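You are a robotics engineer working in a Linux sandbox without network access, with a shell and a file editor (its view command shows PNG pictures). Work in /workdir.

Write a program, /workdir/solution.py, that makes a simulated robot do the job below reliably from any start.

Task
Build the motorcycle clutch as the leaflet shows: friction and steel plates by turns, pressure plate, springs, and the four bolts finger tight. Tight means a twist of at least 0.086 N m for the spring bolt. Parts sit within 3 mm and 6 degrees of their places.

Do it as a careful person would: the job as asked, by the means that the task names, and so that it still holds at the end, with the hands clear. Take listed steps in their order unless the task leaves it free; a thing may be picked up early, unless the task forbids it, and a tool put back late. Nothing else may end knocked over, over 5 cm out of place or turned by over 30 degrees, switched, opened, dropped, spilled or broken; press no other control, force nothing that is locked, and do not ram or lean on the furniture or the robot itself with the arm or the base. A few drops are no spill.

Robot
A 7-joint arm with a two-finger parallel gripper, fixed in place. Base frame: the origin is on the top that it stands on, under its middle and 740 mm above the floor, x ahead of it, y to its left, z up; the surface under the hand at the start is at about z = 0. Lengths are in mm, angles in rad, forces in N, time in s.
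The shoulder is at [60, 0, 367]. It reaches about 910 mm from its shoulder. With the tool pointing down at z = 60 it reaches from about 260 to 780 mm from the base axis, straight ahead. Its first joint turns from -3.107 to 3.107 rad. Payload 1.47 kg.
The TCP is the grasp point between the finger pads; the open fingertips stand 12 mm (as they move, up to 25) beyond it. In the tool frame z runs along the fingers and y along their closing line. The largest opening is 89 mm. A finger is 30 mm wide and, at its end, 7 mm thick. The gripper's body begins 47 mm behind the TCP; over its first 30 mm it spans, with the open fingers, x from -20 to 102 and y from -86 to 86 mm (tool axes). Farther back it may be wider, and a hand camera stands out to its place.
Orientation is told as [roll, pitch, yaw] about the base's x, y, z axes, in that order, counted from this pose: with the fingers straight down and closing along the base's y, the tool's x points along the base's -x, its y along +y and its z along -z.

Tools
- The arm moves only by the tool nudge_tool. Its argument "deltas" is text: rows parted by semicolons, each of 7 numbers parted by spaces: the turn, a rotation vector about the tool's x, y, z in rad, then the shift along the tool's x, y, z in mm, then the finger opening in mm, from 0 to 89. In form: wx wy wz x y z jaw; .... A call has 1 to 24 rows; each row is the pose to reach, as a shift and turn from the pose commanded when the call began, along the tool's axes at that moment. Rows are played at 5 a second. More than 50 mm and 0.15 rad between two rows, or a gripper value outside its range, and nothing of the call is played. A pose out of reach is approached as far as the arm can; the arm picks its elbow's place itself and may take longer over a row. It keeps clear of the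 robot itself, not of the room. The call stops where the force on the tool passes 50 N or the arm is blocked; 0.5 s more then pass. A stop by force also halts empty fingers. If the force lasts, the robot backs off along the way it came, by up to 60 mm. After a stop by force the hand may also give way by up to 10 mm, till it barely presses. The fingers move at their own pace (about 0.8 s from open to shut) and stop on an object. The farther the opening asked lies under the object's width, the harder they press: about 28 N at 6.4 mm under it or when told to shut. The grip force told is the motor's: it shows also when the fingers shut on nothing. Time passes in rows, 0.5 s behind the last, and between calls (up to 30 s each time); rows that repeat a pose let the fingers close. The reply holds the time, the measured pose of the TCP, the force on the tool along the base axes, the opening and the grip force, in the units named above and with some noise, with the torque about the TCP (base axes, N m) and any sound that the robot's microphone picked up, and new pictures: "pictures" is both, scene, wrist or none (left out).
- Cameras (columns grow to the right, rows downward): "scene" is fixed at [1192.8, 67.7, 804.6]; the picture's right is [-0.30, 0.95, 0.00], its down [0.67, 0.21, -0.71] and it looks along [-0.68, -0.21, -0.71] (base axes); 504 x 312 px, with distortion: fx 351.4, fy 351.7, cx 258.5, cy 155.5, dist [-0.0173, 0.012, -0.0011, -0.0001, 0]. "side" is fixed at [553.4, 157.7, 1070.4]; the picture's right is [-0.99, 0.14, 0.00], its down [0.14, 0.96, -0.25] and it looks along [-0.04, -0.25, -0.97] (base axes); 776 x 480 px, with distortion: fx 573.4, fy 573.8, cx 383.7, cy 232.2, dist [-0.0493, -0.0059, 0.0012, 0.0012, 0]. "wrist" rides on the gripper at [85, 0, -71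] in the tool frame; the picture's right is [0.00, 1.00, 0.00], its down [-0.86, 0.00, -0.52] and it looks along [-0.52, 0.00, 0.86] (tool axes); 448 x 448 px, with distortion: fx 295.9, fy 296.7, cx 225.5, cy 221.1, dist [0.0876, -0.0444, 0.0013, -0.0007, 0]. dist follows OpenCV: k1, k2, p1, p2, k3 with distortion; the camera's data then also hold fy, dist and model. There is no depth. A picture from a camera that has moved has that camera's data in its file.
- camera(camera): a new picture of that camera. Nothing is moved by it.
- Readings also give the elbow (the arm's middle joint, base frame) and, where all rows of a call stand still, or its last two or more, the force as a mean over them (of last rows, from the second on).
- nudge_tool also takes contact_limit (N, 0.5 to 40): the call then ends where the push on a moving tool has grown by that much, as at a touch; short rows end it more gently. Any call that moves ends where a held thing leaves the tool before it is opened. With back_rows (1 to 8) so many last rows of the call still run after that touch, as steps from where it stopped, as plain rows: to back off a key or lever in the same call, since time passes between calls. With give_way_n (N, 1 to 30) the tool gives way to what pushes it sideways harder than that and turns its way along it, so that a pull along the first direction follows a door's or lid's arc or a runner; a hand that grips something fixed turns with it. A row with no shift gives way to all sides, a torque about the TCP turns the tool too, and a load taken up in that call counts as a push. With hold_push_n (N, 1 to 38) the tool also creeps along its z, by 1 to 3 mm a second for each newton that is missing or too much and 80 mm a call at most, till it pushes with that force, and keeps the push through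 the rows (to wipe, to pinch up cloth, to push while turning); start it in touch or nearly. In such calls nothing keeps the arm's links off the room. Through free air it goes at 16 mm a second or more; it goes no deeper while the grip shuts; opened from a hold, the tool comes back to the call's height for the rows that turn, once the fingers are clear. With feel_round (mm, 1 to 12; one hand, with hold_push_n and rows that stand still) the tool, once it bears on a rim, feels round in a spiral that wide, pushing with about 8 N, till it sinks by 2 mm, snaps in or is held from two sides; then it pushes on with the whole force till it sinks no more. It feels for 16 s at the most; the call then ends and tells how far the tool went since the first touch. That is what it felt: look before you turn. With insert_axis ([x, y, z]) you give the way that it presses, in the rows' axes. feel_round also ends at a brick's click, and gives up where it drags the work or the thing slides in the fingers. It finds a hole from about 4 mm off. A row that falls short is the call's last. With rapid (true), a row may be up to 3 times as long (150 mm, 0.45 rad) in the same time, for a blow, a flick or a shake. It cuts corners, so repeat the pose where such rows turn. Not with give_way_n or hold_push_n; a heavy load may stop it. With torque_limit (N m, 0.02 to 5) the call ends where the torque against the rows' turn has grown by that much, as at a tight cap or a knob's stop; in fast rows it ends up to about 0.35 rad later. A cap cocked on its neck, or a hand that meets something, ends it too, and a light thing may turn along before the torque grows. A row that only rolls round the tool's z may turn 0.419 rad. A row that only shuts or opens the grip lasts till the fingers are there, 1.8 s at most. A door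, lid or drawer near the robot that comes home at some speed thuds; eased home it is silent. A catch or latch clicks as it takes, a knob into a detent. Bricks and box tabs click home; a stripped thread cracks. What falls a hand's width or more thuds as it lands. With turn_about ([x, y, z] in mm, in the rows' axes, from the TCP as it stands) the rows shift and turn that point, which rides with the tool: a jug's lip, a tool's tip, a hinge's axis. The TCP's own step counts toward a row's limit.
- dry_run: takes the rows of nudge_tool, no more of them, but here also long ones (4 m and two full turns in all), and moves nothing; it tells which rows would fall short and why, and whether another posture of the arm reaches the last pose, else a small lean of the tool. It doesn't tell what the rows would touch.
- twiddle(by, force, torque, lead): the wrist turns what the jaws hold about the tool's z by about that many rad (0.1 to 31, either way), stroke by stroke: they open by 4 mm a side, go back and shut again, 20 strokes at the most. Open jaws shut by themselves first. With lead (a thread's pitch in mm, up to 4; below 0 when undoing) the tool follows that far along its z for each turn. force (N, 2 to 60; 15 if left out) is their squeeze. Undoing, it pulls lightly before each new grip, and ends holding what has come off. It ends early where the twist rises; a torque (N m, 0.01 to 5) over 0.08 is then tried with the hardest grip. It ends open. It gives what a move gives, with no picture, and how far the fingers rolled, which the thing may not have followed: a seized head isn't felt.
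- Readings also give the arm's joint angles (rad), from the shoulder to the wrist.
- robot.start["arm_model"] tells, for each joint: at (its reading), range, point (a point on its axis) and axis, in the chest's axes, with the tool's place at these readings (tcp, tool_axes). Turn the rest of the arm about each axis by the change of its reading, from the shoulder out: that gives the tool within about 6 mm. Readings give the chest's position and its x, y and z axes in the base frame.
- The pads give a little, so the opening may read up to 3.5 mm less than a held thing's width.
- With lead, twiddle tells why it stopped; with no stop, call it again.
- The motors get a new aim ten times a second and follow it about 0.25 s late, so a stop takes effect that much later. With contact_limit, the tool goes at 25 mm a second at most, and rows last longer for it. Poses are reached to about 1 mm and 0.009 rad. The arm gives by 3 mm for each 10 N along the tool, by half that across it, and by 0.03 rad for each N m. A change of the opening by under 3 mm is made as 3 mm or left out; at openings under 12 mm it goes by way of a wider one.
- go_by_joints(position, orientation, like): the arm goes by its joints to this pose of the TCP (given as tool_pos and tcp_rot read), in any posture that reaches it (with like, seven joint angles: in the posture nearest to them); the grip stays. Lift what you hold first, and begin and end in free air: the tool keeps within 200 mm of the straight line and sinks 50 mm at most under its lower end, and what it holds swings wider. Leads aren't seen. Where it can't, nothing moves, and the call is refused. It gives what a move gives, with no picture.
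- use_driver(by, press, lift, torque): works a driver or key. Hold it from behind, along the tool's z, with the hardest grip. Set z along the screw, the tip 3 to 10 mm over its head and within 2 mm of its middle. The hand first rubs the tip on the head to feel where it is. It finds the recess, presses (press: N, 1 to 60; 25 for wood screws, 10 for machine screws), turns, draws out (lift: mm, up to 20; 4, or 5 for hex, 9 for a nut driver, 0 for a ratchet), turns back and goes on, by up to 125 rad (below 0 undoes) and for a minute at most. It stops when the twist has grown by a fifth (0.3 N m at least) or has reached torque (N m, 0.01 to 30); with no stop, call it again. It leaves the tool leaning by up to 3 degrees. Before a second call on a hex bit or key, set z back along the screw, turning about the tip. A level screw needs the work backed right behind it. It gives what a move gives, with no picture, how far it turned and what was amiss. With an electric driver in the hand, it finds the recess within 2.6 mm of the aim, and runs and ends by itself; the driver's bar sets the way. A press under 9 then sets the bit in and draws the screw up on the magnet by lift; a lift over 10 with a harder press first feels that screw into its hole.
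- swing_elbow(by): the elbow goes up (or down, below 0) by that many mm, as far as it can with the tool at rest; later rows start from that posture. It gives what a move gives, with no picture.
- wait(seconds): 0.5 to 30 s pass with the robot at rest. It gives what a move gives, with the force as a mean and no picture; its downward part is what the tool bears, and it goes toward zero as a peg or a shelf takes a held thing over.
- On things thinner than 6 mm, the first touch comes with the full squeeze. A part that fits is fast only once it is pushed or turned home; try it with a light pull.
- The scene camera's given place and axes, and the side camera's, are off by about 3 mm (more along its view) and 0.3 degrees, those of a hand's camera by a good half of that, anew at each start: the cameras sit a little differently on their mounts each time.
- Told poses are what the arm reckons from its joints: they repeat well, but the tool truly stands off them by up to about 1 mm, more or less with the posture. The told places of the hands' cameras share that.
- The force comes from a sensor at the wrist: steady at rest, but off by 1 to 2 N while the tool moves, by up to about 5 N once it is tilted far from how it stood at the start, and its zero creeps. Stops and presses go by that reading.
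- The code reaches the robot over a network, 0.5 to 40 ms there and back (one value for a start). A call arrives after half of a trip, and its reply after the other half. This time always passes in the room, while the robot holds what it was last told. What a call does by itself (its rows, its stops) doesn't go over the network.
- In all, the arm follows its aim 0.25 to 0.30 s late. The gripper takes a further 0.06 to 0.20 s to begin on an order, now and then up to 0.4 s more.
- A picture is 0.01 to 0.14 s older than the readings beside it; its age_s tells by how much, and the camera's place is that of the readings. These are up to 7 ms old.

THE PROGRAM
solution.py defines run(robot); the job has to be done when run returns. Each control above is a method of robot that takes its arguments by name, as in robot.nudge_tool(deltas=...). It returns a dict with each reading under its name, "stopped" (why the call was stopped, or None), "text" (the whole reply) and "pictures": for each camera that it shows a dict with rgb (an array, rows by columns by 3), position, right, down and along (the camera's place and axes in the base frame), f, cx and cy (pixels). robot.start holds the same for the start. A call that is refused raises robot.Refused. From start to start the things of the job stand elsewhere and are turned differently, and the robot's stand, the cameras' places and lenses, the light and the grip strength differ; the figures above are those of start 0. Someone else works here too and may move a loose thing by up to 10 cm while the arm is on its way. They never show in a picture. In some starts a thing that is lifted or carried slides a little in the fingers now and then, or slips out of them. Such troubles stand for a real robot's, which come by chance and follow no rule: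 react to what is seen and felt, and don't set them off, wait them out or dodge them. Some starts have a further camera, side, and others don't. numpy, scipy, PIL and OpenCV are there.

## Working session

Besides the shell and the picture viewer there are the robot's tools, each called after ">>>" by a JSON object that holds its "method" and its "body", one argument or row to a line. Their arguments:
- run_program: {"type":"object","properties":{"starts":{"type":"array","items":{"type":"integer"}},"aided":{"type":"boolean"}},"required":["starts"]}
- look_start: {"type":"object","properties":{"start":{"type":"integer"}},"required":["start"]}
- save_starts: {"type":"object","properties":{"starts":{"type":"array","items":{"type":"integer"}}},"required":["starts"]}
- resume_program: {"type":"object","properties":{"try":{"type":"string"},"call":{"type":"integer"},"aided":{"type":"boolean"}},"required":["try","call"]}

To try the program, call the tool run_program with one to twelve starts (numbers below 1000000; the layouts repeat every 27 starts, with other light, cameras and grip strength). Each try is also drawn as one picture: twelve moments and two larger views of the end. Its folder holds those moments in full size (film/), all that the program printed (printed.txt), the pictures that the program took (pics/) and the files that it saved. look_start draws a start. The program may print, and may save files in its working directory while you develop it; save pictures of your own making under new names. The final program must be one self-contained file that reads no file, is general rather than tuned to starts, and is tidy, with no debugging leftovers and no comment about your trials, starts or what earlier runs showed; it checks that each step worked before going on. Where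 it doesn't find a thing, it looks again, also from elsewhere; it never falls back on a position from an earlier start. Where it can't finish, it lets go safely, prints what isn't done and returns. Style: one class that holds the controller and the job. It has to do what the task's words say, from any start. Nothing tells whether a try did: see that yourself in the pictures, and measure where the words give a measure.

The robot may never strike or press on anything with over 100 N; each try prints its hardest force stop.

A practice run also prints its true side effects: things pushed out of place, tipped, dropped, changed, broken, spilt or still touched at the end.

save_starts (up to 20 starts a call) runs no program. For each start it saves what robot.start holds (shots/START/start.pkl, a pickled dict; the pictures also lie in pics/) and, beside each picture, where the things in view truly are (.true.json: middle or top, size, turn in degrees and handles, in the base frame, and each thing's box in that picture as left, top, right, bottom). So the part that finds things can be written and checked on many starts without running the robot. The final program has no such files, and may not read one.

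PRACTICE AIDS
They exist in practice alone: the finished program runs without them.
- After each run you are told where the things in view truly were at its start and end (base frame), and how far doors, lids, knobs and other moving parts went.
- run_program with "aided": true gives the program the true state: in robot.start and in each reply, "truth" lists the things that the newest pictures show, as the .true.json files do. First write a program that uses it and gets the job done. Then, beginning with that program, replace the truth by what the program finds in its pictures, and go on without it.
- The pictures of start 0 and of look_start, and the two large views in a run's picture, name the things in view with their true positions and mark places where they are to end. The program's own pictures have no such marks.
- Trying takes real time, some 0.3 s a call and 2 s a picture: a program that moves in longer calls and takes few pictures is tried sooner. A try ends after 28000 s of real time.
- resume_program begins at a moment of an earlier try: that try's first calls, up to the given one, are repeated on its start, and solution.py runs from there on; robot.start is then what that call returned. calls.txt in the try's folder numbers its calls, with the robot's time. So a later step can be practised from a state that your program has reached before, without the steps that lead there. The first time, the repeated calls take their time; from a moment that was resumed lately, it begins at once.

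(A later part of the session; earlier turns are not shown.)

>>> {"method": "run_program", "body": {
  "starts": [86,113,121,122,123,124,125,126,127,128,129,130],
  "aided": true
}}

```text
start 86: the program ran to its end; ended at 1671 s after 804 calls; force stops 0; side effects: none; picture: runs/042_start86/film.png
truly, at the start (base frame, mm): friction plate middle [673.0, -239.0, 18.0], turned 135.0 degrees; steel plate middle [412.0, 23.0, 17.0], turned 135.0 degrees; friction plate middle [562.0, -351.0, 18.0], turned 135.0 degrees; steel plate middle [298.0, -91.0, 17.0], turned 135.0 degrees; friction plate middle [783.0, -349.0, 18.0], turned 135.0 degrees; steel plate middle [321.0, 123.0, 17.0], turned 136.0 degrees; friction plate middle [670.0, -462.0, 18.0], turned 135.0 degrees; pressure plate middle [202.0, 22.0, 18.0], turned 131.0 degrees; clutch spring middle [557.0, -177.0, 8.0], turned -47.0 degrees; clutch spring middle [550.0, -125.0, 17.0], turned 133.0 degrees; clutch spring middle [484.0, -72.0, 17.0], turned -68.0 degrees; clutch spring middle [504.0, -140.0, 11.0], turned -57.0 degrees; spring bolt middle [668.0, -93.0, 11.0], turned 112.0 degrees; spring bolt middle [597.0, -89.0, 14.0], turned 135.0 degrees; spring bolt middle [561.0, -54.0, 14.0], turned 135.0 degrees; spring bolt middle [557.0, -9.0, 11.0], turned -142.0 degrees
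truly, at the end (base frame, mm): friction plate middle [444.0, -207.0, 51.0], turned 45.0 degrees; steel plate middle [444.0, -207.0, 53.0], turned 45.0 degrees; friction plate middle [443.0, -207.0, 55.0], turned -45.0 degrees; steel plate middle [443.0, -208.0, 58.0], turned 45.0 degrees; friction plate middle [443.0, -207.0, 65.0], turned 46.0 degrees; steel plate middle [444.0, -206.0, 62.0], turned 45.0 degrees; friction plate middle [443.0, -206.0, 60.0], turned 45.0 degrees; pressure plate middle [444.0, -207.0, 78.0], turned 135.0 degrees; clutch spring middle [416.0, -207.0, 86.0], turned 79.0 degrees; clutch spring middle [444.0, -180.0, 86.0], turned 112.0 degrees; clutch spring middle [444.0, -234.0, 86.0], turned -137.0 degrees; clutch spring middle [471.0, -206.0, 86.0], turned -135.0 degrees; spring bolt middle [470.0, -207.0, 97.0], turned 78.0 degrees; spring bolt middle [416.0, -207.0, 97.0], turned -136.0 degrees; spring bolt middle [443.0, -234.0, 97.0], turned -174.0 degrees; spring bolt middle [443.0, -180.0, 97.0], turned -119.0 degrees
Setback: the friction plate slipped out of the fingers.
Setback: the friction plate is not in its seat.
Setback: the pressure plate slipped out of the fingers.
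The clutch is built.
fitted 16 real 1565

start 113: the program ran to its end; ended at 1554 s after 732 calls; force stops 0; side effects: none; picture: runs/042_start113/film.png
truly, at the start (base frame, mm): friction plate middle [673.0, -239.0, 18.0], turned 135.0 degrees; steel plate middle [412.0, 23.0, 17.0], turned 135.0 degrees; friction plate middle [562.0, -351.0, 18.0], turned 135.0 degrees; steel plate middle [298.0, -91.0, 17.0], turned 135.0 degrees; friction plate middle [783.0, -349.0, 18.0], turned 135.0 degrees; steel plate middle [321.0, 123.0, 17.0], turned 136.0 degrees; friction plate middle [670.0, -462.0, 18.0], turned 135.0 degrees; pressure plate middle [202.0, 22.0, 18.0], turned 131.0 degrees; clutch spring middle [557.0, -177.0, 8.0], turned -47.0 degrees; clutch spring middle [550.0, -125.0, 17.0], turned 133.0 degrees; clutch spring middle [484.0, -72.0, 17.0], turned -68.0 degrees; clutch spring middle [504.0, -140.0, 11.0], turned -57.0 degrees; spring bolt middle [668.0, -93.0, 11.0], turned 112.0 degrees; spring bolt middle [597.0, -89.0, 14.0], turned 135.0 degrees; spring bolt middle [561.0, -54.0, 14.0], turned 135.0 degrees; spring bolt middle [557.0, -9.0, 11.0], turned -142.0 degrees
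truly, at the end (base frame, mm): friction plate middle [443.0, -208.0, 51.0], turned 45.0 degrees; steel plate middle [444.0, -208.0, 53.0], turned 45.0 degrees; friction plate middle [444.0, -207.0, 55.0], turned 45.0 degrees; steel plate middle [443.0, -208.0, 58.0], turned 45.0 degrees; friction plate middle [443.0, -208.0, 65.0], turned 45.0 degrees; steel plate middle [444.0, -207.0, 62.0], turned 46.0 degrees; friction plate middle [444.0, -206.0, 60.0], turned 45.0 degrees; pressure plate middle [443.0, -207.0, 78.0], turned 45.0 degrees; clutch spring middle [444.0, -234.0, 86.0], turned 13.0 degrees; clutch spring middle [417.0, -207.0, 86.0], turned 114.0 degrees; clutch spring middle [470.0, -207.0, 86.0], turned -124.0 degrees; clutch spring middle [443.0, -180.0, 86.0], turned -141.0 degrees; spring bolt middle [470.0, -207.0, 97.0], turned 135.0 degrees; spring bolt middle [416.0, -207.0, 97.0], turned -144.0 degrees; spring bolt middle [443.0, -234.0, 97.0], turned 178.0 degrees; spring bolt middle [443.0, -180.0, 97.0], turned -158.0 degrees
The clutch is built.
fitted 16 real 1503

start 121: the program ran to its end; ended at 1570 s after 738 calls; force stops 0; side effects: none; picture: runs/042_start121/film.png
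truly, at the start (base frame, mm): friction plate middle [695.0, 257.0, 18.0], turned 180.0 degrees; steel plate middle [322.0, 251.0, 17.0], turned 178.0 degrees; friction plate middle [695.0, 97.0, 18.0], turned 180.0 degrees; steel plate middle [325.0, 97.0, 17.0], turned 180.0 degrees; friction plate middle [850.0, 257.0, 18.0], turned 180.0 degrees; steel plate middle [170.0, 257.0, 17.0], turned 180.0 degrees; friction plate middle [850.0, 97.0, 18.0], turned 180.0 degrees; pressure plate middle [183.0, 125.0, 18.0], turned 175.0 degrees; clutch spring middle [572.0, 276.0, 17.0], turned -102.0 degrees; clutch spring middle [520.0, 218.0, 11.0], turned 85.0 degrees; clutch spring middle [474.0, 250.0, 17.0], turned -16.0 degrees; clutch spring middle [440.0, 277.0, 17.0], turned 85.0 degrees; spring bolt middle [585.0, 309.0, 14.0], turned 180.0 degrees; spring bolt middle [535.0, 309.0, 14.0], turned 180.0 degrees; spring bolt middle [461.0, 345.0, 11.0], turned 83.0 degrees; spring bolt middle [393.0, 351.0, 11.0], turned 153.0 degrees
truly, at the end (base frame, mm): friction plate middle [510.0, 117.0, 51.0], turned 91.0 degrees; steel plate middle [510.0, 118.0, 53.0], turned 90.0 degrees; friction plate middle [510.0, 117.0, 55.0], turned 90.0 degrees; steel plate middle [510.0, 117.0, 58.0], turned 90.0 degrees; friction plate middle [510.0, 117.0, 65.0], turned 90.0 degrees; steel plate middle [510.0, 116.0, 62.0], turned 90.0 degrees; friction plate middle [510.0, 117.0, 60.0], turned 90.0 degrees; pressure plate middle [510.0, 117.0, 78.0], turned -180.0 degrees; clutch spring middle [529.0, 136.0, 86.0], turned -46.0 degrees; clutch spring middle [491.0, 136.0, 86.0], turned 40.0 degrees; clutch spring middle [530.0, 98.0, 86.0], turned -27.0 degrees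; clutch spring middle [491.0, 98.0, 86.0], turned 56.0 degrees; spring bolt middle [529.0, 98.0, 97.0], turned -137.0 degrees; spring bolt middle [491.0, 98.0, 97.0], turned -99.0 degrees; spring bolt middle [529.0, 136.0, 97.0], turned 57.0 degrees; spring bolt middle [491.0, 136.0, 97.0], turned 149.0 degrees
Setback: the friction plate slipped out of the fingers.
The clutch is built.
fitted 16 real 1480

start 122: the program ran to its end; ended at 3010 s after 932 calls; force stops 0; side effects: none; picture: runs/042_start122/film.png
truly, at the start (base frame, mm): friction plate middle [695.0, 257.0, 18.0], turned 180.0 degrees; steel plate middle [330.0, 237.0, 17.0], turned 179.0 degrees; friction plate middle [700.0, 96.0, 18.0], turned -177.0 degrees; steel plate middle [325.0, 97.0, 17.0], turned 180.0 degrees; friction plate middle [850.0, 257.0, 18.0], turned 180.0 degrees; steel plate middle [170.0, 257.0, 17.0], turned 180.0 degrees; friction plate middle [850.0, 97.0, 18.0], turned 180.0 degrees; pressure plate middle [188.0, 115.0, 18.0], turned 174.0 degrees; clutch spring middle [592.0, 221.0, 11.0], turned -126.0 degrees; clutch spring middle [475.0, 200.0, 11.0], turned -51.0 degrees; clutch spring middle [522.0, 254.0, 17.0], turned -174.0 degrees; clutch spring middle [431.0, 241.0, 17.0], turned -85.0 degrees; spring bolt middle [612.0, 356.0, 11.0], turned 169.0 degrees; spring bolt middle [528.0, 351.0, 11.0], turned -89.0 degrees; spring bolt middle [485.0, 309.0, 14.0], turned 180.0 degrees; spring bolt middle [484.0, 348.0, 11.0], turned 124.0 degrees
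truly, at the end (base frame, mm): friction plate middle [510.0, 117.0, 51.0], turned -90.0 degrees; steel plate middle [510.0, 117.0, 53.0], turned -180.0 degrees; friction plate middle [631.0, 51.0, 13.0], turned 24.0 degrees; steel plate middle [509.0, 117.0, 58.0], turned 90.0 degrees; friction plate middle [510.0, 117.0, 60.0], turned -90.0 degrees; steel plate middle [510.0, 117.0, 63.0], turned 90.0 degrees; friction plate middle [510.0, 117.0, 55.0], turned 90.0 degrees; pressure plate middle [188.0, 115.0, 18.0], turned 174.0 degrees; clutch spring middle [592.0, 221.0, 11.0], turned -126.0 degrees; clutch spring middle [475.0, 200.0, 11.0], turned -51.0 degrees; clutch spring middle [522.0, 254.0, 17.0], turned -174.0 degrees; clutch spring middle [431.0, 241.0, 17.0], turned -85.0 degrees; spring bolt middle [612.0, 356.0, 11.0], turned 169.0 degrees; spring bolt middle [528.0, 351.0, 11.0], turned -89.0 degrees; spring bolt middle [485.0, 309.0, 14.0], turned 180.0 degrees; spring bolt middle [484.0, 348.0, 11.0], turned 124.0 degrees
Setback: the friction plate slipped out of the fingers.
Setback: the friction plate slipped out of the fingers.
Setback: the friction plate is not in its seat.
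Setback: the friction plate slipped out of the fingers.
Setback: no friction plate is to be seen.
Setback: no friction plate is to be seen.
Setback: no friction plate is to be seen.
Not fitted: friction plate, pressure plate, spring, spring, spring, spri
fitted 6 real 3154

start 123: the program ran to its end; ended at 1686 s after 785 calls; force stops 0; side effects: none; picture: runs/042_start123/film.png
truly, at the start (base frame, mm): friction plate middle [695.0, 257.0, 18.0], turned -180.0 degrees; steel plate middle [325.0, 257.0, 17.0], turned -180.0 degrees; friction plate middle [695.0, 97.0, 18.0], turned -180.0 degrees; steel plate middle [325.0, 97.0, 17.0], turned -180.0 degrees; friction plate middle [850.0, 257.0, 18.0], turned -180.0 degrees; steel plate middle [170.0, 257.0, 17.0], turned -180.0 degrees; friction plate middle [850.0, 97.0, 18.0], turned -180.0 degrees; pressure plate middle [188.0, 93.0, 18.0], turned 178.0 degrees; clutch spring middle [495.0, 223.0, 11.0], turned -145.0 degrees; clutch spring middle [535.0, 261.0, 17.0], turned -180.0 degrees; clutch spring middle [485.0, 261.0, 17.0], turned -180.0 degrees; clutch spring middle [454.0, 212.0, 8.0], turned -173.0 degrees; spring bolt middle [550.0, 361.0, 11.0], turned -126.0 degrees; spring bolt middle [535.0, 309.0, 14.0], turned -180.0 degrees; spring bolt middle [485.0, 309.0, 14.0], turned -180.0 degrees; spring bolt middle [449.0, 356.0, 11.0], turned -1.0 degrees
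truly, at the end (base frame, mm): friction plate middle [509.0, 117.0, 51.0], turned 90.0 degrees; steel plate middle [510.0, 118.0, 53.0], turned 90.0 degrees; friction plate middle [510.0, 118.0, 55.0], turned 90.0 degrees; steel plate middle [510.0, 117.0, 58.0], turned 90.0 degrees; friction plate middle [510.0, 118.0, 65.0], turned 90.0 degrees; steel plate middle [510.0, 117.0, 62.0], turned 90.0 degrees; friction plate middle [510.0, 118.0, 60.0], turned 90.0 degrees; pressure plate middle [510.0, 117.0, 78.0], turned -179.0 degrees; clutch spring middle [529.0, 98.0, 86.0], turned 164.0 degrees; clutch spring middle [529.0, 137.0, 86.0], turned 175.0 degrees; clutch spring middle [491.0, 136.0, 86.0], turned 158.0 degrees; clutch spring middle [491.0, 98.0, 86.0], turned 119.0 degrees; spring bolt middle [529.0, 136.0, 97.0], turned -144.0 degrees; spring bolt middle [529.0, 98.0, 97.0], turned -166.0 degrees; spring bolt middle [491.0, 98.0, 97.0], turned -131.0 degrees; spring bolt middle [491.0, 136.0, 97.0], turned 31.0 degrees
Setback: the friction plate slipped out of the fingers.
Setback: the friction plate slipped out of the fingers.
Setback: the friction plate slipped out of the fingers.
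The clutch is built.
fitted 16 real 1658

start 124: the program ran to its end; ended at 1533 s after 709 calls; force stops 0; side effects: none; picture: runs/042_start124/film.png
truly, at the start (base frame, mm): friction plate middle [695.0, 257.0, 18.0], turned 180.0 degrees; steel plate middle [325.0, 257.0, 17.0], turned 180.0 degrees; friction plate middle [695.0, 97.0, 18.0], turned 180.0 degrees; steel plate middle [327.0, 97.0, 17.0], turned 179.0 degrees; friction plate middle [850.0, 257.0, 18.0], turned 180.0 degrees; steel plate middle [184.0, 256.0, 17.0], turned -177.0 degrees; friction plate middle [850.0, 97.0, 18.0], turned 180.0 degrees; pressure plate middle [185.0, 100.0, 18.0], turned -178.0 degrees; clutch spring middle [578.0, 203.0, 11.0], turned -69.0 degrees; clutch spring middle [568.0, 241.0, 17.0], turned 103.0 degrees; clutch spring middle [470.0, 270.0, 17.0], turned 61.0 degrees; clutch spring middle [417.0, 249.0, 17.0], turned 14.0 degrees; spring bolt middle [585.0, 309.0, 14.0], turned 180.0 degrees; spring bolt middle [546.0, 340.0, 11.0], turned -58.0 degrees; spring bolt middle [485.0, 309.0, 14.0], turned 180.0 degrees; spring bolt middle [348.0, 355.0, 11.0], turned 115.0 degrees
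truly, at the end (base frame, mm): friction plate middle [511.0, 117.0, 51.0], turned 90.0 degrees; steel plate middle [511.0, 117.0, 53.0], turned 90.0 degrees; friction plate middle [510.0, 116.0, 55.0], turned 90.0 degrees; steel plate middle [511.0, 116.0, 58.0], turned 90.0 degrees; friction plate middle [510.0, 117.0, 65.0], turned 90.0 degrees; steel plate middle [510.0, 117.0, 62.0], turned 91.0 degrees; friction plate middle [510.0, 117.0, 60.0], turned 90.0 degrees; pressure plate middle [510.0, 117.0, 78.0], turned -179.0 degrees; clutch spring middle [529.0, 136.0, 86.0], turned -63.0 degrees; clutch spring middle [491.0, 136.0, 86.0], turned 86.0 degrees; clutch spring middle [491.0, 98.0, 86.0], turned 49.0 degrees; clutch spring middle [529.0, 98.0, 86.0], turned 2.0 degrees; spring bolt middle [529.0, 98.0, 97.0], turned -133.0 degrees; spring bolt middle [491.0, 136.0, 97.0], turned -15.0 degrees; spring bolt middle [491.0, 98.0, 97.0], turned -93.0 degrees; spring bolt middle [529.0, 136.0, 97.0], turned 107.0 degrees
The clutch is built.
fitted 16 real 1430

start 125: the program ran to its end; ended at 1820 s after 877 calls; force stops 0; side effects: none; picture: runs/042_start125/film.png
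truly, at the start (base frame, mm): friction plate middle [673.0, -168.0, 18.0], turned 135.0 degrees; steel plate middle [412.0, 93.0, 17.0], turned 135.0 degrees; friction plate middle [560.0, -281.0, 18.0], turned 135.0 degrees; steel plate middle [298.0, -20.0, 17.0], turned 135.0 degrees; friction plate middle [783.0, -278.0, 18.0], turned 135.0 degrees; steel plate middle [309.0, 187.0, 17.0], turned 132.0 degrees; friction plate middle [670.0, -391.0, 18.0], turned 135.0 degrees; pressure plate middle [216.0, 81.0, 18.0], turned 135.0 degrees; clutch spring middle [558.0, -134.0, 8.0], turned -86.0 degrees; clutch spring middle [573.0, -71.0, 17.0], turned 119.0 degrees; clutch spring middle [520.0, -60.0, 11.0], turned -39.0 degrees; clutch spring middle [507.0, -6.0, 17.0], turned -154.0 degrees; spring bolt middle [632.0, -54.0, 14.0], turned 135.0 degrees; spring bolt middle [597.0, -18.0, 14.0], turned 135.0 degrees; spring bolt middle [561.0, 17.0, 14.0], turned 135.0 degrees; spring bolt middle [560.0, 71.0, 11.0], turned -109.0 degrees
truly, at the end (base frame, mm): friction plate middle [444.0, -136.0, 51.0], turned 45.0 degrees; steel plate middle [444.0, -136.0, 53.0], turned 45.0 degrees; friction plate middle [443.0, -137.0, 55.0], turned 45.0 degrees; steel plate middle [443.0, -136.0, 58.0], turned -136.0 degrees; friction plate middle [443.0, -136.0, 65.0], turned 44.0 degrees; steel plate middle [444.0, -136.0, 62.0], turned 45.0 degrees; friction plate middle [444.0, -136.0, 60.0], turned 45.0 degrees; pressure plate middle [444.0, -137.0, 78.0], turned 45.0 degrees; clutch spring middle [444.0, -164.0, 86.0], turned 22.0 degrees; clutch spring middle [444.0, -110.0, 86.0], turned 149.0 degrees; clutch spring middle [417.0, -137.0, 86.0],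 turned -51.0 degrees; clutch spring middle [471.0, -136.0, 86.0], turned -71.0 degrees; spring bolt middle [443.0, -163.0, 97.0], turned 137.0 degrees; spring bolt middle [416.0, -136.0, 97.0], turned -136.0 degrees; spring bolt middle [470.0, -136.0, 97.0], turned 65.0 degrees; spring bolt middle [443.0, -109.0, 97.0], turned -140.0 degrees
Setback: the steel plate slipped out of the fingers.
Setback: the spring slipped out of the fingers.
Setback: the spring has to be taken anew.
Setback: the bolt slipped out of the fingers.
The clutch is built.
fitted 16 real 1806

start 126: the program ran to its end; ended at 1793 s after 850 calls; force stops 0; side effects: none; picture: runs/042_start126/film.png
truly, at the start (base frame, mm): friction plate middle [695.0, 257.0, 18.0], turned 180.0 degrees; steel plate middle [311.0, 240.0, 17.0], turned 176.0 degrees; friction plate middle [695.0, 97.0, 18.0], turned 180.0 degrees; steel plate middle [325.0, 97.0, 17.0], turned 180.0 degrees; friction plate middle [850.0, 257.0, 18.0], turned 180.0 degrees; steel plate middle [170.0, 257.0, 17.0], turned 180.0 degrees; friction plate middle [850.0, 97.0, 18.0], turned 180.0 degrees; pressure plate middle [184.0, 93.0, 18.0], turned 176.0 degrees; clutch spring middle [585.0, 261.0, 17.0], turned 180.0 degrees; clutch spring middle [456.0, 251.0, 17.0], turned 178.0 degrees; clutch spring middle [430.0, 209.0, 11.0], turned -118.0 degrees; clutch spring middle [420.0, 273.0, 17.0], turned 164.0 degrees; spring bolt middle [585.0, 309.0, 14.0], turned 180.0 degrees; spring bolt middle [541.0, 355.0, 11.0], turned 100.0 degrees; spring bolt middle [461.0, 339.0, 11.0], turned 58.0 degrees; spring bolt middle [284.0, 351.0, 11.0], turned -105.0 degrees
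truly, at the end (base frame, mm): friction plate middle [510.0, 116.0, 51.0], turned 90.0 degrees; steel plate middle [510.0, 117.0, 53.0], turned 45.0 degrees; friction plate middle [510.0, 117.0, 55.0], turned 91.0 degrees; steel plate middle [510.0, 117.0, 58.0], turned 91.0 degrees; friction plate middle [510.0, 117.0, 65.0], turned 90.0 degrees; steel plate middle [510.0, 116.0, 62.0], turned 89.0 degrees; friction plate middle [510.0, 117.0, 60.0], turned 90.0 degrees; pressure plate middle [510.0, 117.0, 78.0], turned -179.0 degrees; clutch spring middle [491.0, 136.0, 86.0], turned 158.0 degrees; clutch spring middle [529.0, 136.0, 86.0], turned 123.0 degrees; clutch spring middle [491.0, 97.0, 86.0], turned -115.0 degrees; clutch spring middle [529.0, 98.0, 86.0], turned 151.0 degrees; spring bolt middle [491.0, 98.0, 97.0], turned -112.0 degrees; spring bolt middle [491.0, 136.0, 97.0], turned 138.0 degrees; spring bolt middle [529.0, 98.0, 97.0], turned 92.0 degrees; spring bolt middle [529.0, 136.0, 97.0], turned -143.0 degrees
Setback: the steel plate slipped out of the fingers.
Setback: the steel plate is not in its seat.
Setback: the spring slipped out of the fingers.
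Setback: the spring has to be taken anew.
The clutch is built.
fitted 16 real 1724

start 127: the program ran to its end; ended at 1566 s after 754 calls; force stops 1, the hardest at 72 N; side effects: none; picture: runs/042_start127/film.png
truly, at the start (base frame, mm): friction plate middle [709.0, -204.0, 18.0], turned 135.0 degrees; steel plate middle [432.0, 71.0, 17.0], turned 139.0 degrees; friction plate middle [595.0, -317.0, 18.0], turned 135.0 degrees; steel plate middle [334.0, -55.0, 17.0], turned 135.0 degrees; friction plate middle [818.0, -313.0, 18.0], turned 135.0 degrees; steel plate middle [337.0, 168.0, 17.0], turned 135.0 degrees; friction plate middle [705.0, -426.0, 18.0], turned 135.0 degrees; pressure plate middle [243.0, 62.0, 18.0], turned 139.0 degrees; clutch spring middle [588.0, -190.0, 11.0], turned -11.0 degrees; clutch spring middle [548.0, -101.0, 11.0], turned -16.0 degrees; clutch spring middle [546.0, -43.0, 17.0], turned 148.0 degrees; clutch spring middle [433.0, -88.0, 11.0], turned 141.0 degrees; spring bolt middle [685.0, -62.0, 11.0], turned 95.0 degrees; spring bolt middle [632.0, -54.0, 14.0], turned 135.0 degrees; spring bolt middle [597.0, -18.0, 14.0], turned 135.0 degrees; spring bolt middle [561.0, 17.0, 14.0], turned 135.0 degrees
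truly, at the end (base frame, mm): friction plate middle [479.0, -171.0, 51.0], turned 45.0 degrees; steel plate middle [479.0, -172.0, 53.0], turned 44.0 degrees; friction plate middle [479.0, -172.0, 55.0], turned 45.0 degrees; steel plate middle [478.0, -172.0, 58.0], turned 45.0 degrees; friction plate middle [478.0, -172.0, 65.0], turned 45.0 degrees; steel plate middle [479.0, -171.0, 62.0], turned 45.0 degrees; friction plate middle [480.0, -171.0, 60.0], turned 45.0 degrees; pressure plate middle [479.0, -172.0, 78.0], turned 135.0 degrees; clutch spring middle [506.0, -172.0, 86.0], turned -6.0 degrees; clutch spring middle [452.0, -172.0, 86.0], turned -61.0 degrees; clutch spring middle [479.0, -199.0, 86.0], turned 112.0 degrees; clutch spring middle [479.0, -145.0, 86.0], turned 8.0 degrees; spring bolt middle [506.0, -172.0, 97.0], turned 83.0 degrees; spring bolt middle [479.0, -199.0, 97.0], turned 163.0 degrees; spring bolt middle [452.0, -172.0, 97.0], turned -129.0 degrees; spring bolt middle [479.0, -145.0, 97.0], turned -173.0 degrees
Setback: the bolt slipped out of the fingers.
The clutch is built.
fitted 16 real 1522

start 128: the program ran to its end; ended at 1605 s after 758 calls; force stops 0; side effects: none; picture: runs/042_start128/film.png
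truly, at the start (base frame, mm): friction plate middle [709.0, -133.0, 18.0], turned 135.0 degrees; steel plate middle [438.0, 137.0, 17.0], turned 137.0 degrees; friction plate middle [595.0, -246.0, 18.0], turned 135.0 degrees; steel plate middle [316.0, 33.0, 17.0], turned 129.0 degrees; friction plate middle [818.0, -243.0, 18.0], turned 135.0 degrees; steel plate middle [342.0, 232.0, 17.0], turned 135.0 degrees; friction plate middle [705.0, -356.0, 18.0], turned 135.0 degrees; pressure plate middle [228.0, 133.0, 18.0], turned 134.0 degrees; clutch spring middle [615.0, -37.0, 17.0], turned 128.0 degrees; clutch spring middle [589.0, -64.0, 11.0], turned 160.0 degrees; clutch spring middle [546.0, 17.0, 17.0], turned 131.0 degrees; clutch spring middle [502.0, 57.0, 17.0], turned 144.0 degrees; spring bolt middle [713.0, -6.0, 9.0], turned -49.0 degrees; spring bolt middle [600.0, 4.0, 17.0], turned -113.0 degrees; spring bolt middle [610.0, 83.0, 11.0], turned 71.0 degrees; spring bolt middle [510.0, 190.0, 11.0], turned -26.0 degrees
truly, at the end (base frame, mm): friction plate middle [479.0, -102.0, 51.0], turned 45.0 degrees; steel plate middle [478.0, -101.0, 53.0], turned 45.0 degrees; friction plate middle [478.0, -101.0, 55.0], turned 45.0 degrees; steel plate middle [479.0, -102.0, 58.0], turned 46.0 degrees; friction plate middle [478.0, -101.0, 65.0], turned 45.0 degrees; steel plate middle [478.0, -101.0, 62.0], turned 45.0 degrees; friction plate middle [479.0, -101.0, 60.0], turned 45.0 degrees; pressure plate middle [479.0, -101.0, 78.0], turned 45.0 degrees; clutch spring middle [506.0, -101.0, 86.0], turned 129.0 degrees; clutch spring middle [479.0, -74.0, 86.0], turned 168.0 degrees; clutch spring middle [479.0, -129.0, 86.0], turned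 119.0 degrees; clutch spring middle [451.0, -102.0, 86.0], turned 115.0 degrees; spring bolt middle [506.0, -101.0, 97.0], turned 98.0 degrees; spring bolt middle [452.0, -101.0, 97.0], turned -39.0 degrees; spring bolt middle [479.0, -128.0, 97.0], turned 60.0 degrees; spring bolt middle [479.0, -74.0, 97.0], turned -12.0 degrees
Setback: the bolt has to be taken anew.
The clutch is built.
fitted 16 real 1587

start 129: the program ran to its end; ended at 1576 s after 737 calls; force stops 0; side effects: none; picture: runs/042_start129/film.png
truly, at the start (base frame, mm): friction plate middle [695.0, 257.0, 18.0], turned 180.0 degrees; steel plate middle [315.0, 261.0, 17.0], turned 177.0 degrees; friction plate middle [695.0, 97.0, 18.0], turned 180.0 degrees; steel plate middle [317.0, 98.0, 17.0], turned -176.0 degrees; friction plate middle [850.0, 257.0, 18.0], turned 180.0 degrees; steel plate middle [170.0, 257.0, 17.0], turned 180.0 degrees; friction plate middle [850.0, 97.0, 18.0], turned 180.0 degrees; pressure plate middle [184.0, 121.0, 18.0], turned 179.0 degrees; clutch spring middle [607.0, 213.0, 11.0], turned 75.0 degrees; clutch spring middle [558.0, 257.0, 17.0], turned -173.0 degrees; clutch spring middle [512.0, 225.0, 11.0], turned -94.0 degrees; clutch spring middle [445.0, 250.0, 17.0], turned -172.0 degrees; spring bolt middle [585.0, 309.0, 14.0], turned 180.0 degrees; spring bolt middle [535.0, 309.0, 14.0], turned 180.0 degrees; spring bolt middle [510.0, 346.0, 11.0], turned 112.0 degrees; spring bolt middle [423.0, 351.0, 11.0], turned 127.0 degrees
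truly, at the end (base frame, mm): friction plate middle [510.0, 118.0, 51.0], turned 90.0 degrees; steel plate middle [509.0, 117.0, 53.0], turned 91.0 degrees; friction plate middle [509.0, 117.0, 55.0], turned 90.0 degrees; steel plate middle [510.0, 117.0, 58.0], turned 90.0 degrees; friction plate middle [510.0, 117.0, 65.0], turned 90.0 degrees; steel plate middle [510.0, 117.0, 62.0], turned 91.0 degrees; friction plate middle [510.0, 117.0, 60.0], turned 90.0 degrees; pressure plate middle [510.0, 117.0, 78.0], turned 180.0 degrees; clutch spring middle [491.0, 136.0, 86.0], turned 78.0 degrees; clutch spring middle [491.0, 98.0, 86.0], turned -166.0 degrees; clutch spring middle [529.0, 98.0, 86.0], turned -128.0 degrees; clutch spring middle [529.0, 137.0, 86.0], turned 164.0 degrees; spring bolt middle [491.0, 98.0, 97.0], turned -98.0 degrees; spring bolt middle [529.0, 98.0, 97.0], turned -167.0 degrees; spring bolt middle [529.0, 136.0, 97.0], turned 24.0 degrees; spring bolt middle [491.0, 136.0, 97.0], turned 86.0 degrees
The clutch is built.
fitted 16 real 1567

start 130: the program ran to its end; ended at 1673 s after 776 calls; force stops 0; side effects: none; picture: runs/042_start130/film.png
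truly, at the start (base frame, mm): friction plate middle [695.0, 157.0, 18.0], turned 180.0 degrees; steel plate middle [320.0, 160.0, 17.0], turned 175.0 degrees; friction plate middle [695.0, -3.0, 18.0], turned 180.0 degrees; steel plate middle [325.0, -3.0, 17.0], turned 180.0 degrees; friction plate middle [850.0, 157.0, 18.0], turned 180.0 degrees; steel plate middle [170.0, 157.0, 17.0], turned 180.0 degrees; friction plate middle [850.0, -3.0, 18.0], turned 180.0 degrees; pressure plate middle [192.0, 5.0, 18.0], turned -177.0 degrees; clutch spring middle [586.0, 142.0, 17.0], turned 7.0 degrees; clutch spring middle [538.0, 116.0, 8.0], turned 4.0 degrees; clutch spring middle [464.0, 107.0, 8.0], turned 4.0 degrees; clutch spring middle [413.0, 110.0, 11.0], turned -65.0 degrees; spring bolt middle [662.0, 248.0, 11.0], turned 61.0 degrees; spring bolt middle [520.0, 249.0, 9.0], turned -92.0 degrees; spring bolt middle [485.0, 209.0, 14.0], turned 180.0 degrees; spring bolt middle [416.0, 255.0, 11.0], turned 119.0 degrees
truly, at the end (base frame, mm): friction plate middle [510.0, 17.0, 51.0], turned 90.0 degrees; steel plate middle [510.0, 17.0, 53.0], turned 90.0 degrees; friction plate middle [509.0, 17.0, 55.0], turned 90.0 degrees; steel plate middle [510.0, 17.0, 58.0], turned 89.0 degrees; friction plate middle [511.0, 17.0, 65.0], turned 90.0 degrees; steel plate middle [511.0, 17.0, 62.0], turned 90.0 degrees; friction plate middle [510.0, 16.0, 60.0], turned -90.0 degrees; pressure plate middle [510.0, 17.0, 78.0], turned -89.0 degrees; clutch spring middle [491.0, 36.0, 86.0], turned -74.0 degrees; clutch spring middle [529.0, -3.0, 86.0], turned 126.0 degrees; clutch spring middle [491.0, -3.0, 86.0], turned -102.0 degrees; clutch spring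 middle [530.0, 36.0, 86.0], turned -77.0 degrees; spring bolt middle [529.0, 36.0, 97.0], turned 53.0 degrees; spring bolt middle [491.0, 36.0, 97.0], turned -1.0 degrees; spring bolt middle [491.0, -2.0, 97.0], turned 170.0 degrees; spring bolt middle [529.0, -2.0, 97.0], turned 106.0 degrees
The clutch is built.
fitted 16 real 1609
```

```bash
cd /workdir; dev/lg 042_start127 240 | grep -B9 -A6 'passed its limit' | cut -c1-240; echo ------; dev/lg 042_start122 220 | awk '/===== friction plate 6/{f=1} f' | head -24
```

```text
 470   660  inspect bol<596.6 -17.8 14.1|y14 t1.2>q0.54  
 470   660  plan_grasp {cost=0.25 least=4 depth=7.00 width=14 opening=20 pose=<597.2 -17.7 43.2|y-196 t1.2> touch=False total=0.39}  
 482   678  pick  [12.10 bol<0.3 -0.0 28.3|y-210 t0.6>q0.00 [-0.   0.7 -0.   1.9  0.   0.5  0.2]] 
 483   679    measure_held bol<597.0 -17.9 30.2|y14 t0.5>q0.19 [bol<0.7 -0.1 28.6|y-210 t0.7>q0.19 12.10 v109 true-est [-0.  -0.1 -1.2] tilt 0] 
 483   679    plan_release {cost=0.15 step=step seat=<19.1 19.1 97.0|y-135 t0.0> pose=<451.3 -170.9 125.4|y-209 t0.7> rise=6.50 total=0.15}  
 487   684    measure_held bol<452.6 -171.4 128.6|y-0 t0.5>q0.15 [bol<1.4 0.2 29.3|y-210 t0.7>q0.15 12.10 v110 true-est [-1.6  0.4 -2.6] tilt 1] 
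 489   686    measure_held bol<452.0 -171.7 112.0|y0 t0.3>q0.09 [bol<1.9 0.1 29.7|y-210 t0.7>q0.09 12.10 v111 true-est [-2.  -0.3 -2. ] tilt 1] 
 491   688      * nudge_tool stopped in row 4: the force on the tool changed by as much a [451.0, -170.7, 135.3] F [1.6, -0.6, -0.9] w 12.1 
 499   694      * nudge_tool stopped in row 3: the force on the tool changed by as much a [449.0, -169.3, 136.2] F [1.5, -0.8, 0.6] w 12.1 
 507   701      * nudge_tool stopped in row 3: the force on the tool passed its limit at  [449.9, -170.2, 138.2] F [-0.4, 0.5, 2.4] w 0.0 
 507   701    feel_in RAISED Setback('the bolt slipped out of the fingers')
 507   701  place RAISED Setback('the bolt slipped out of the fingers')
 507   701  PRINT Setback: the bolt slipped out of the fingers.
 512   708  sight_fitted bol<451.2 -171.5 101.9|y-216 t1.4>q0.42 v112 
 518   764    * twiddle  [451.8, -171.2, 128.2] F [0.1, 0.3, -0.1] w 18.7 {'fingers rolled': 13.003, 'strokes': 6}
 520   814    * twiddle  [451.5, -170.7, 125.9] F [0.1, 0.2, -0.2] w 18.7 {'fingers rolled': 13.003, 'strokes': 6}
------
 509  1339  ===== friction plate 6
 569  1555  search_for  [] (113s)
 629  1772  search_for  [] (97s)
 629  1772  PRINT Setback: no friction plate is to be seen.
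 629  1772  ===== friction plate 6
 661  1896  search_for  [fri<633.5 51.3 12.1|y-21 t10.5>q0.50] (59s)
 666  1905  inspect   
 728  2140  search_for  [] (119s)
 788  2396  search_for  [] (132s)
 788  2396  PRINT Setback: no friction plate is to be seen.
 788  2396  ===== friction plate 6
 808  2488  search_for  [fri<632.0 51.1 12.9|y-111 t11.2>q0.49] (56s)
 812  2507  inspect   
 872  2753  search_for  [] (125s)
 932  3010  search_for  [] (129s)
 932  3010  PRINT Setback: no friction plate is to be seen.
 932  3010  PRINT Not fitted: friction plate, pressure plate, spring, spring, spring, spring, bolt, bolt, bolt, bolt
```

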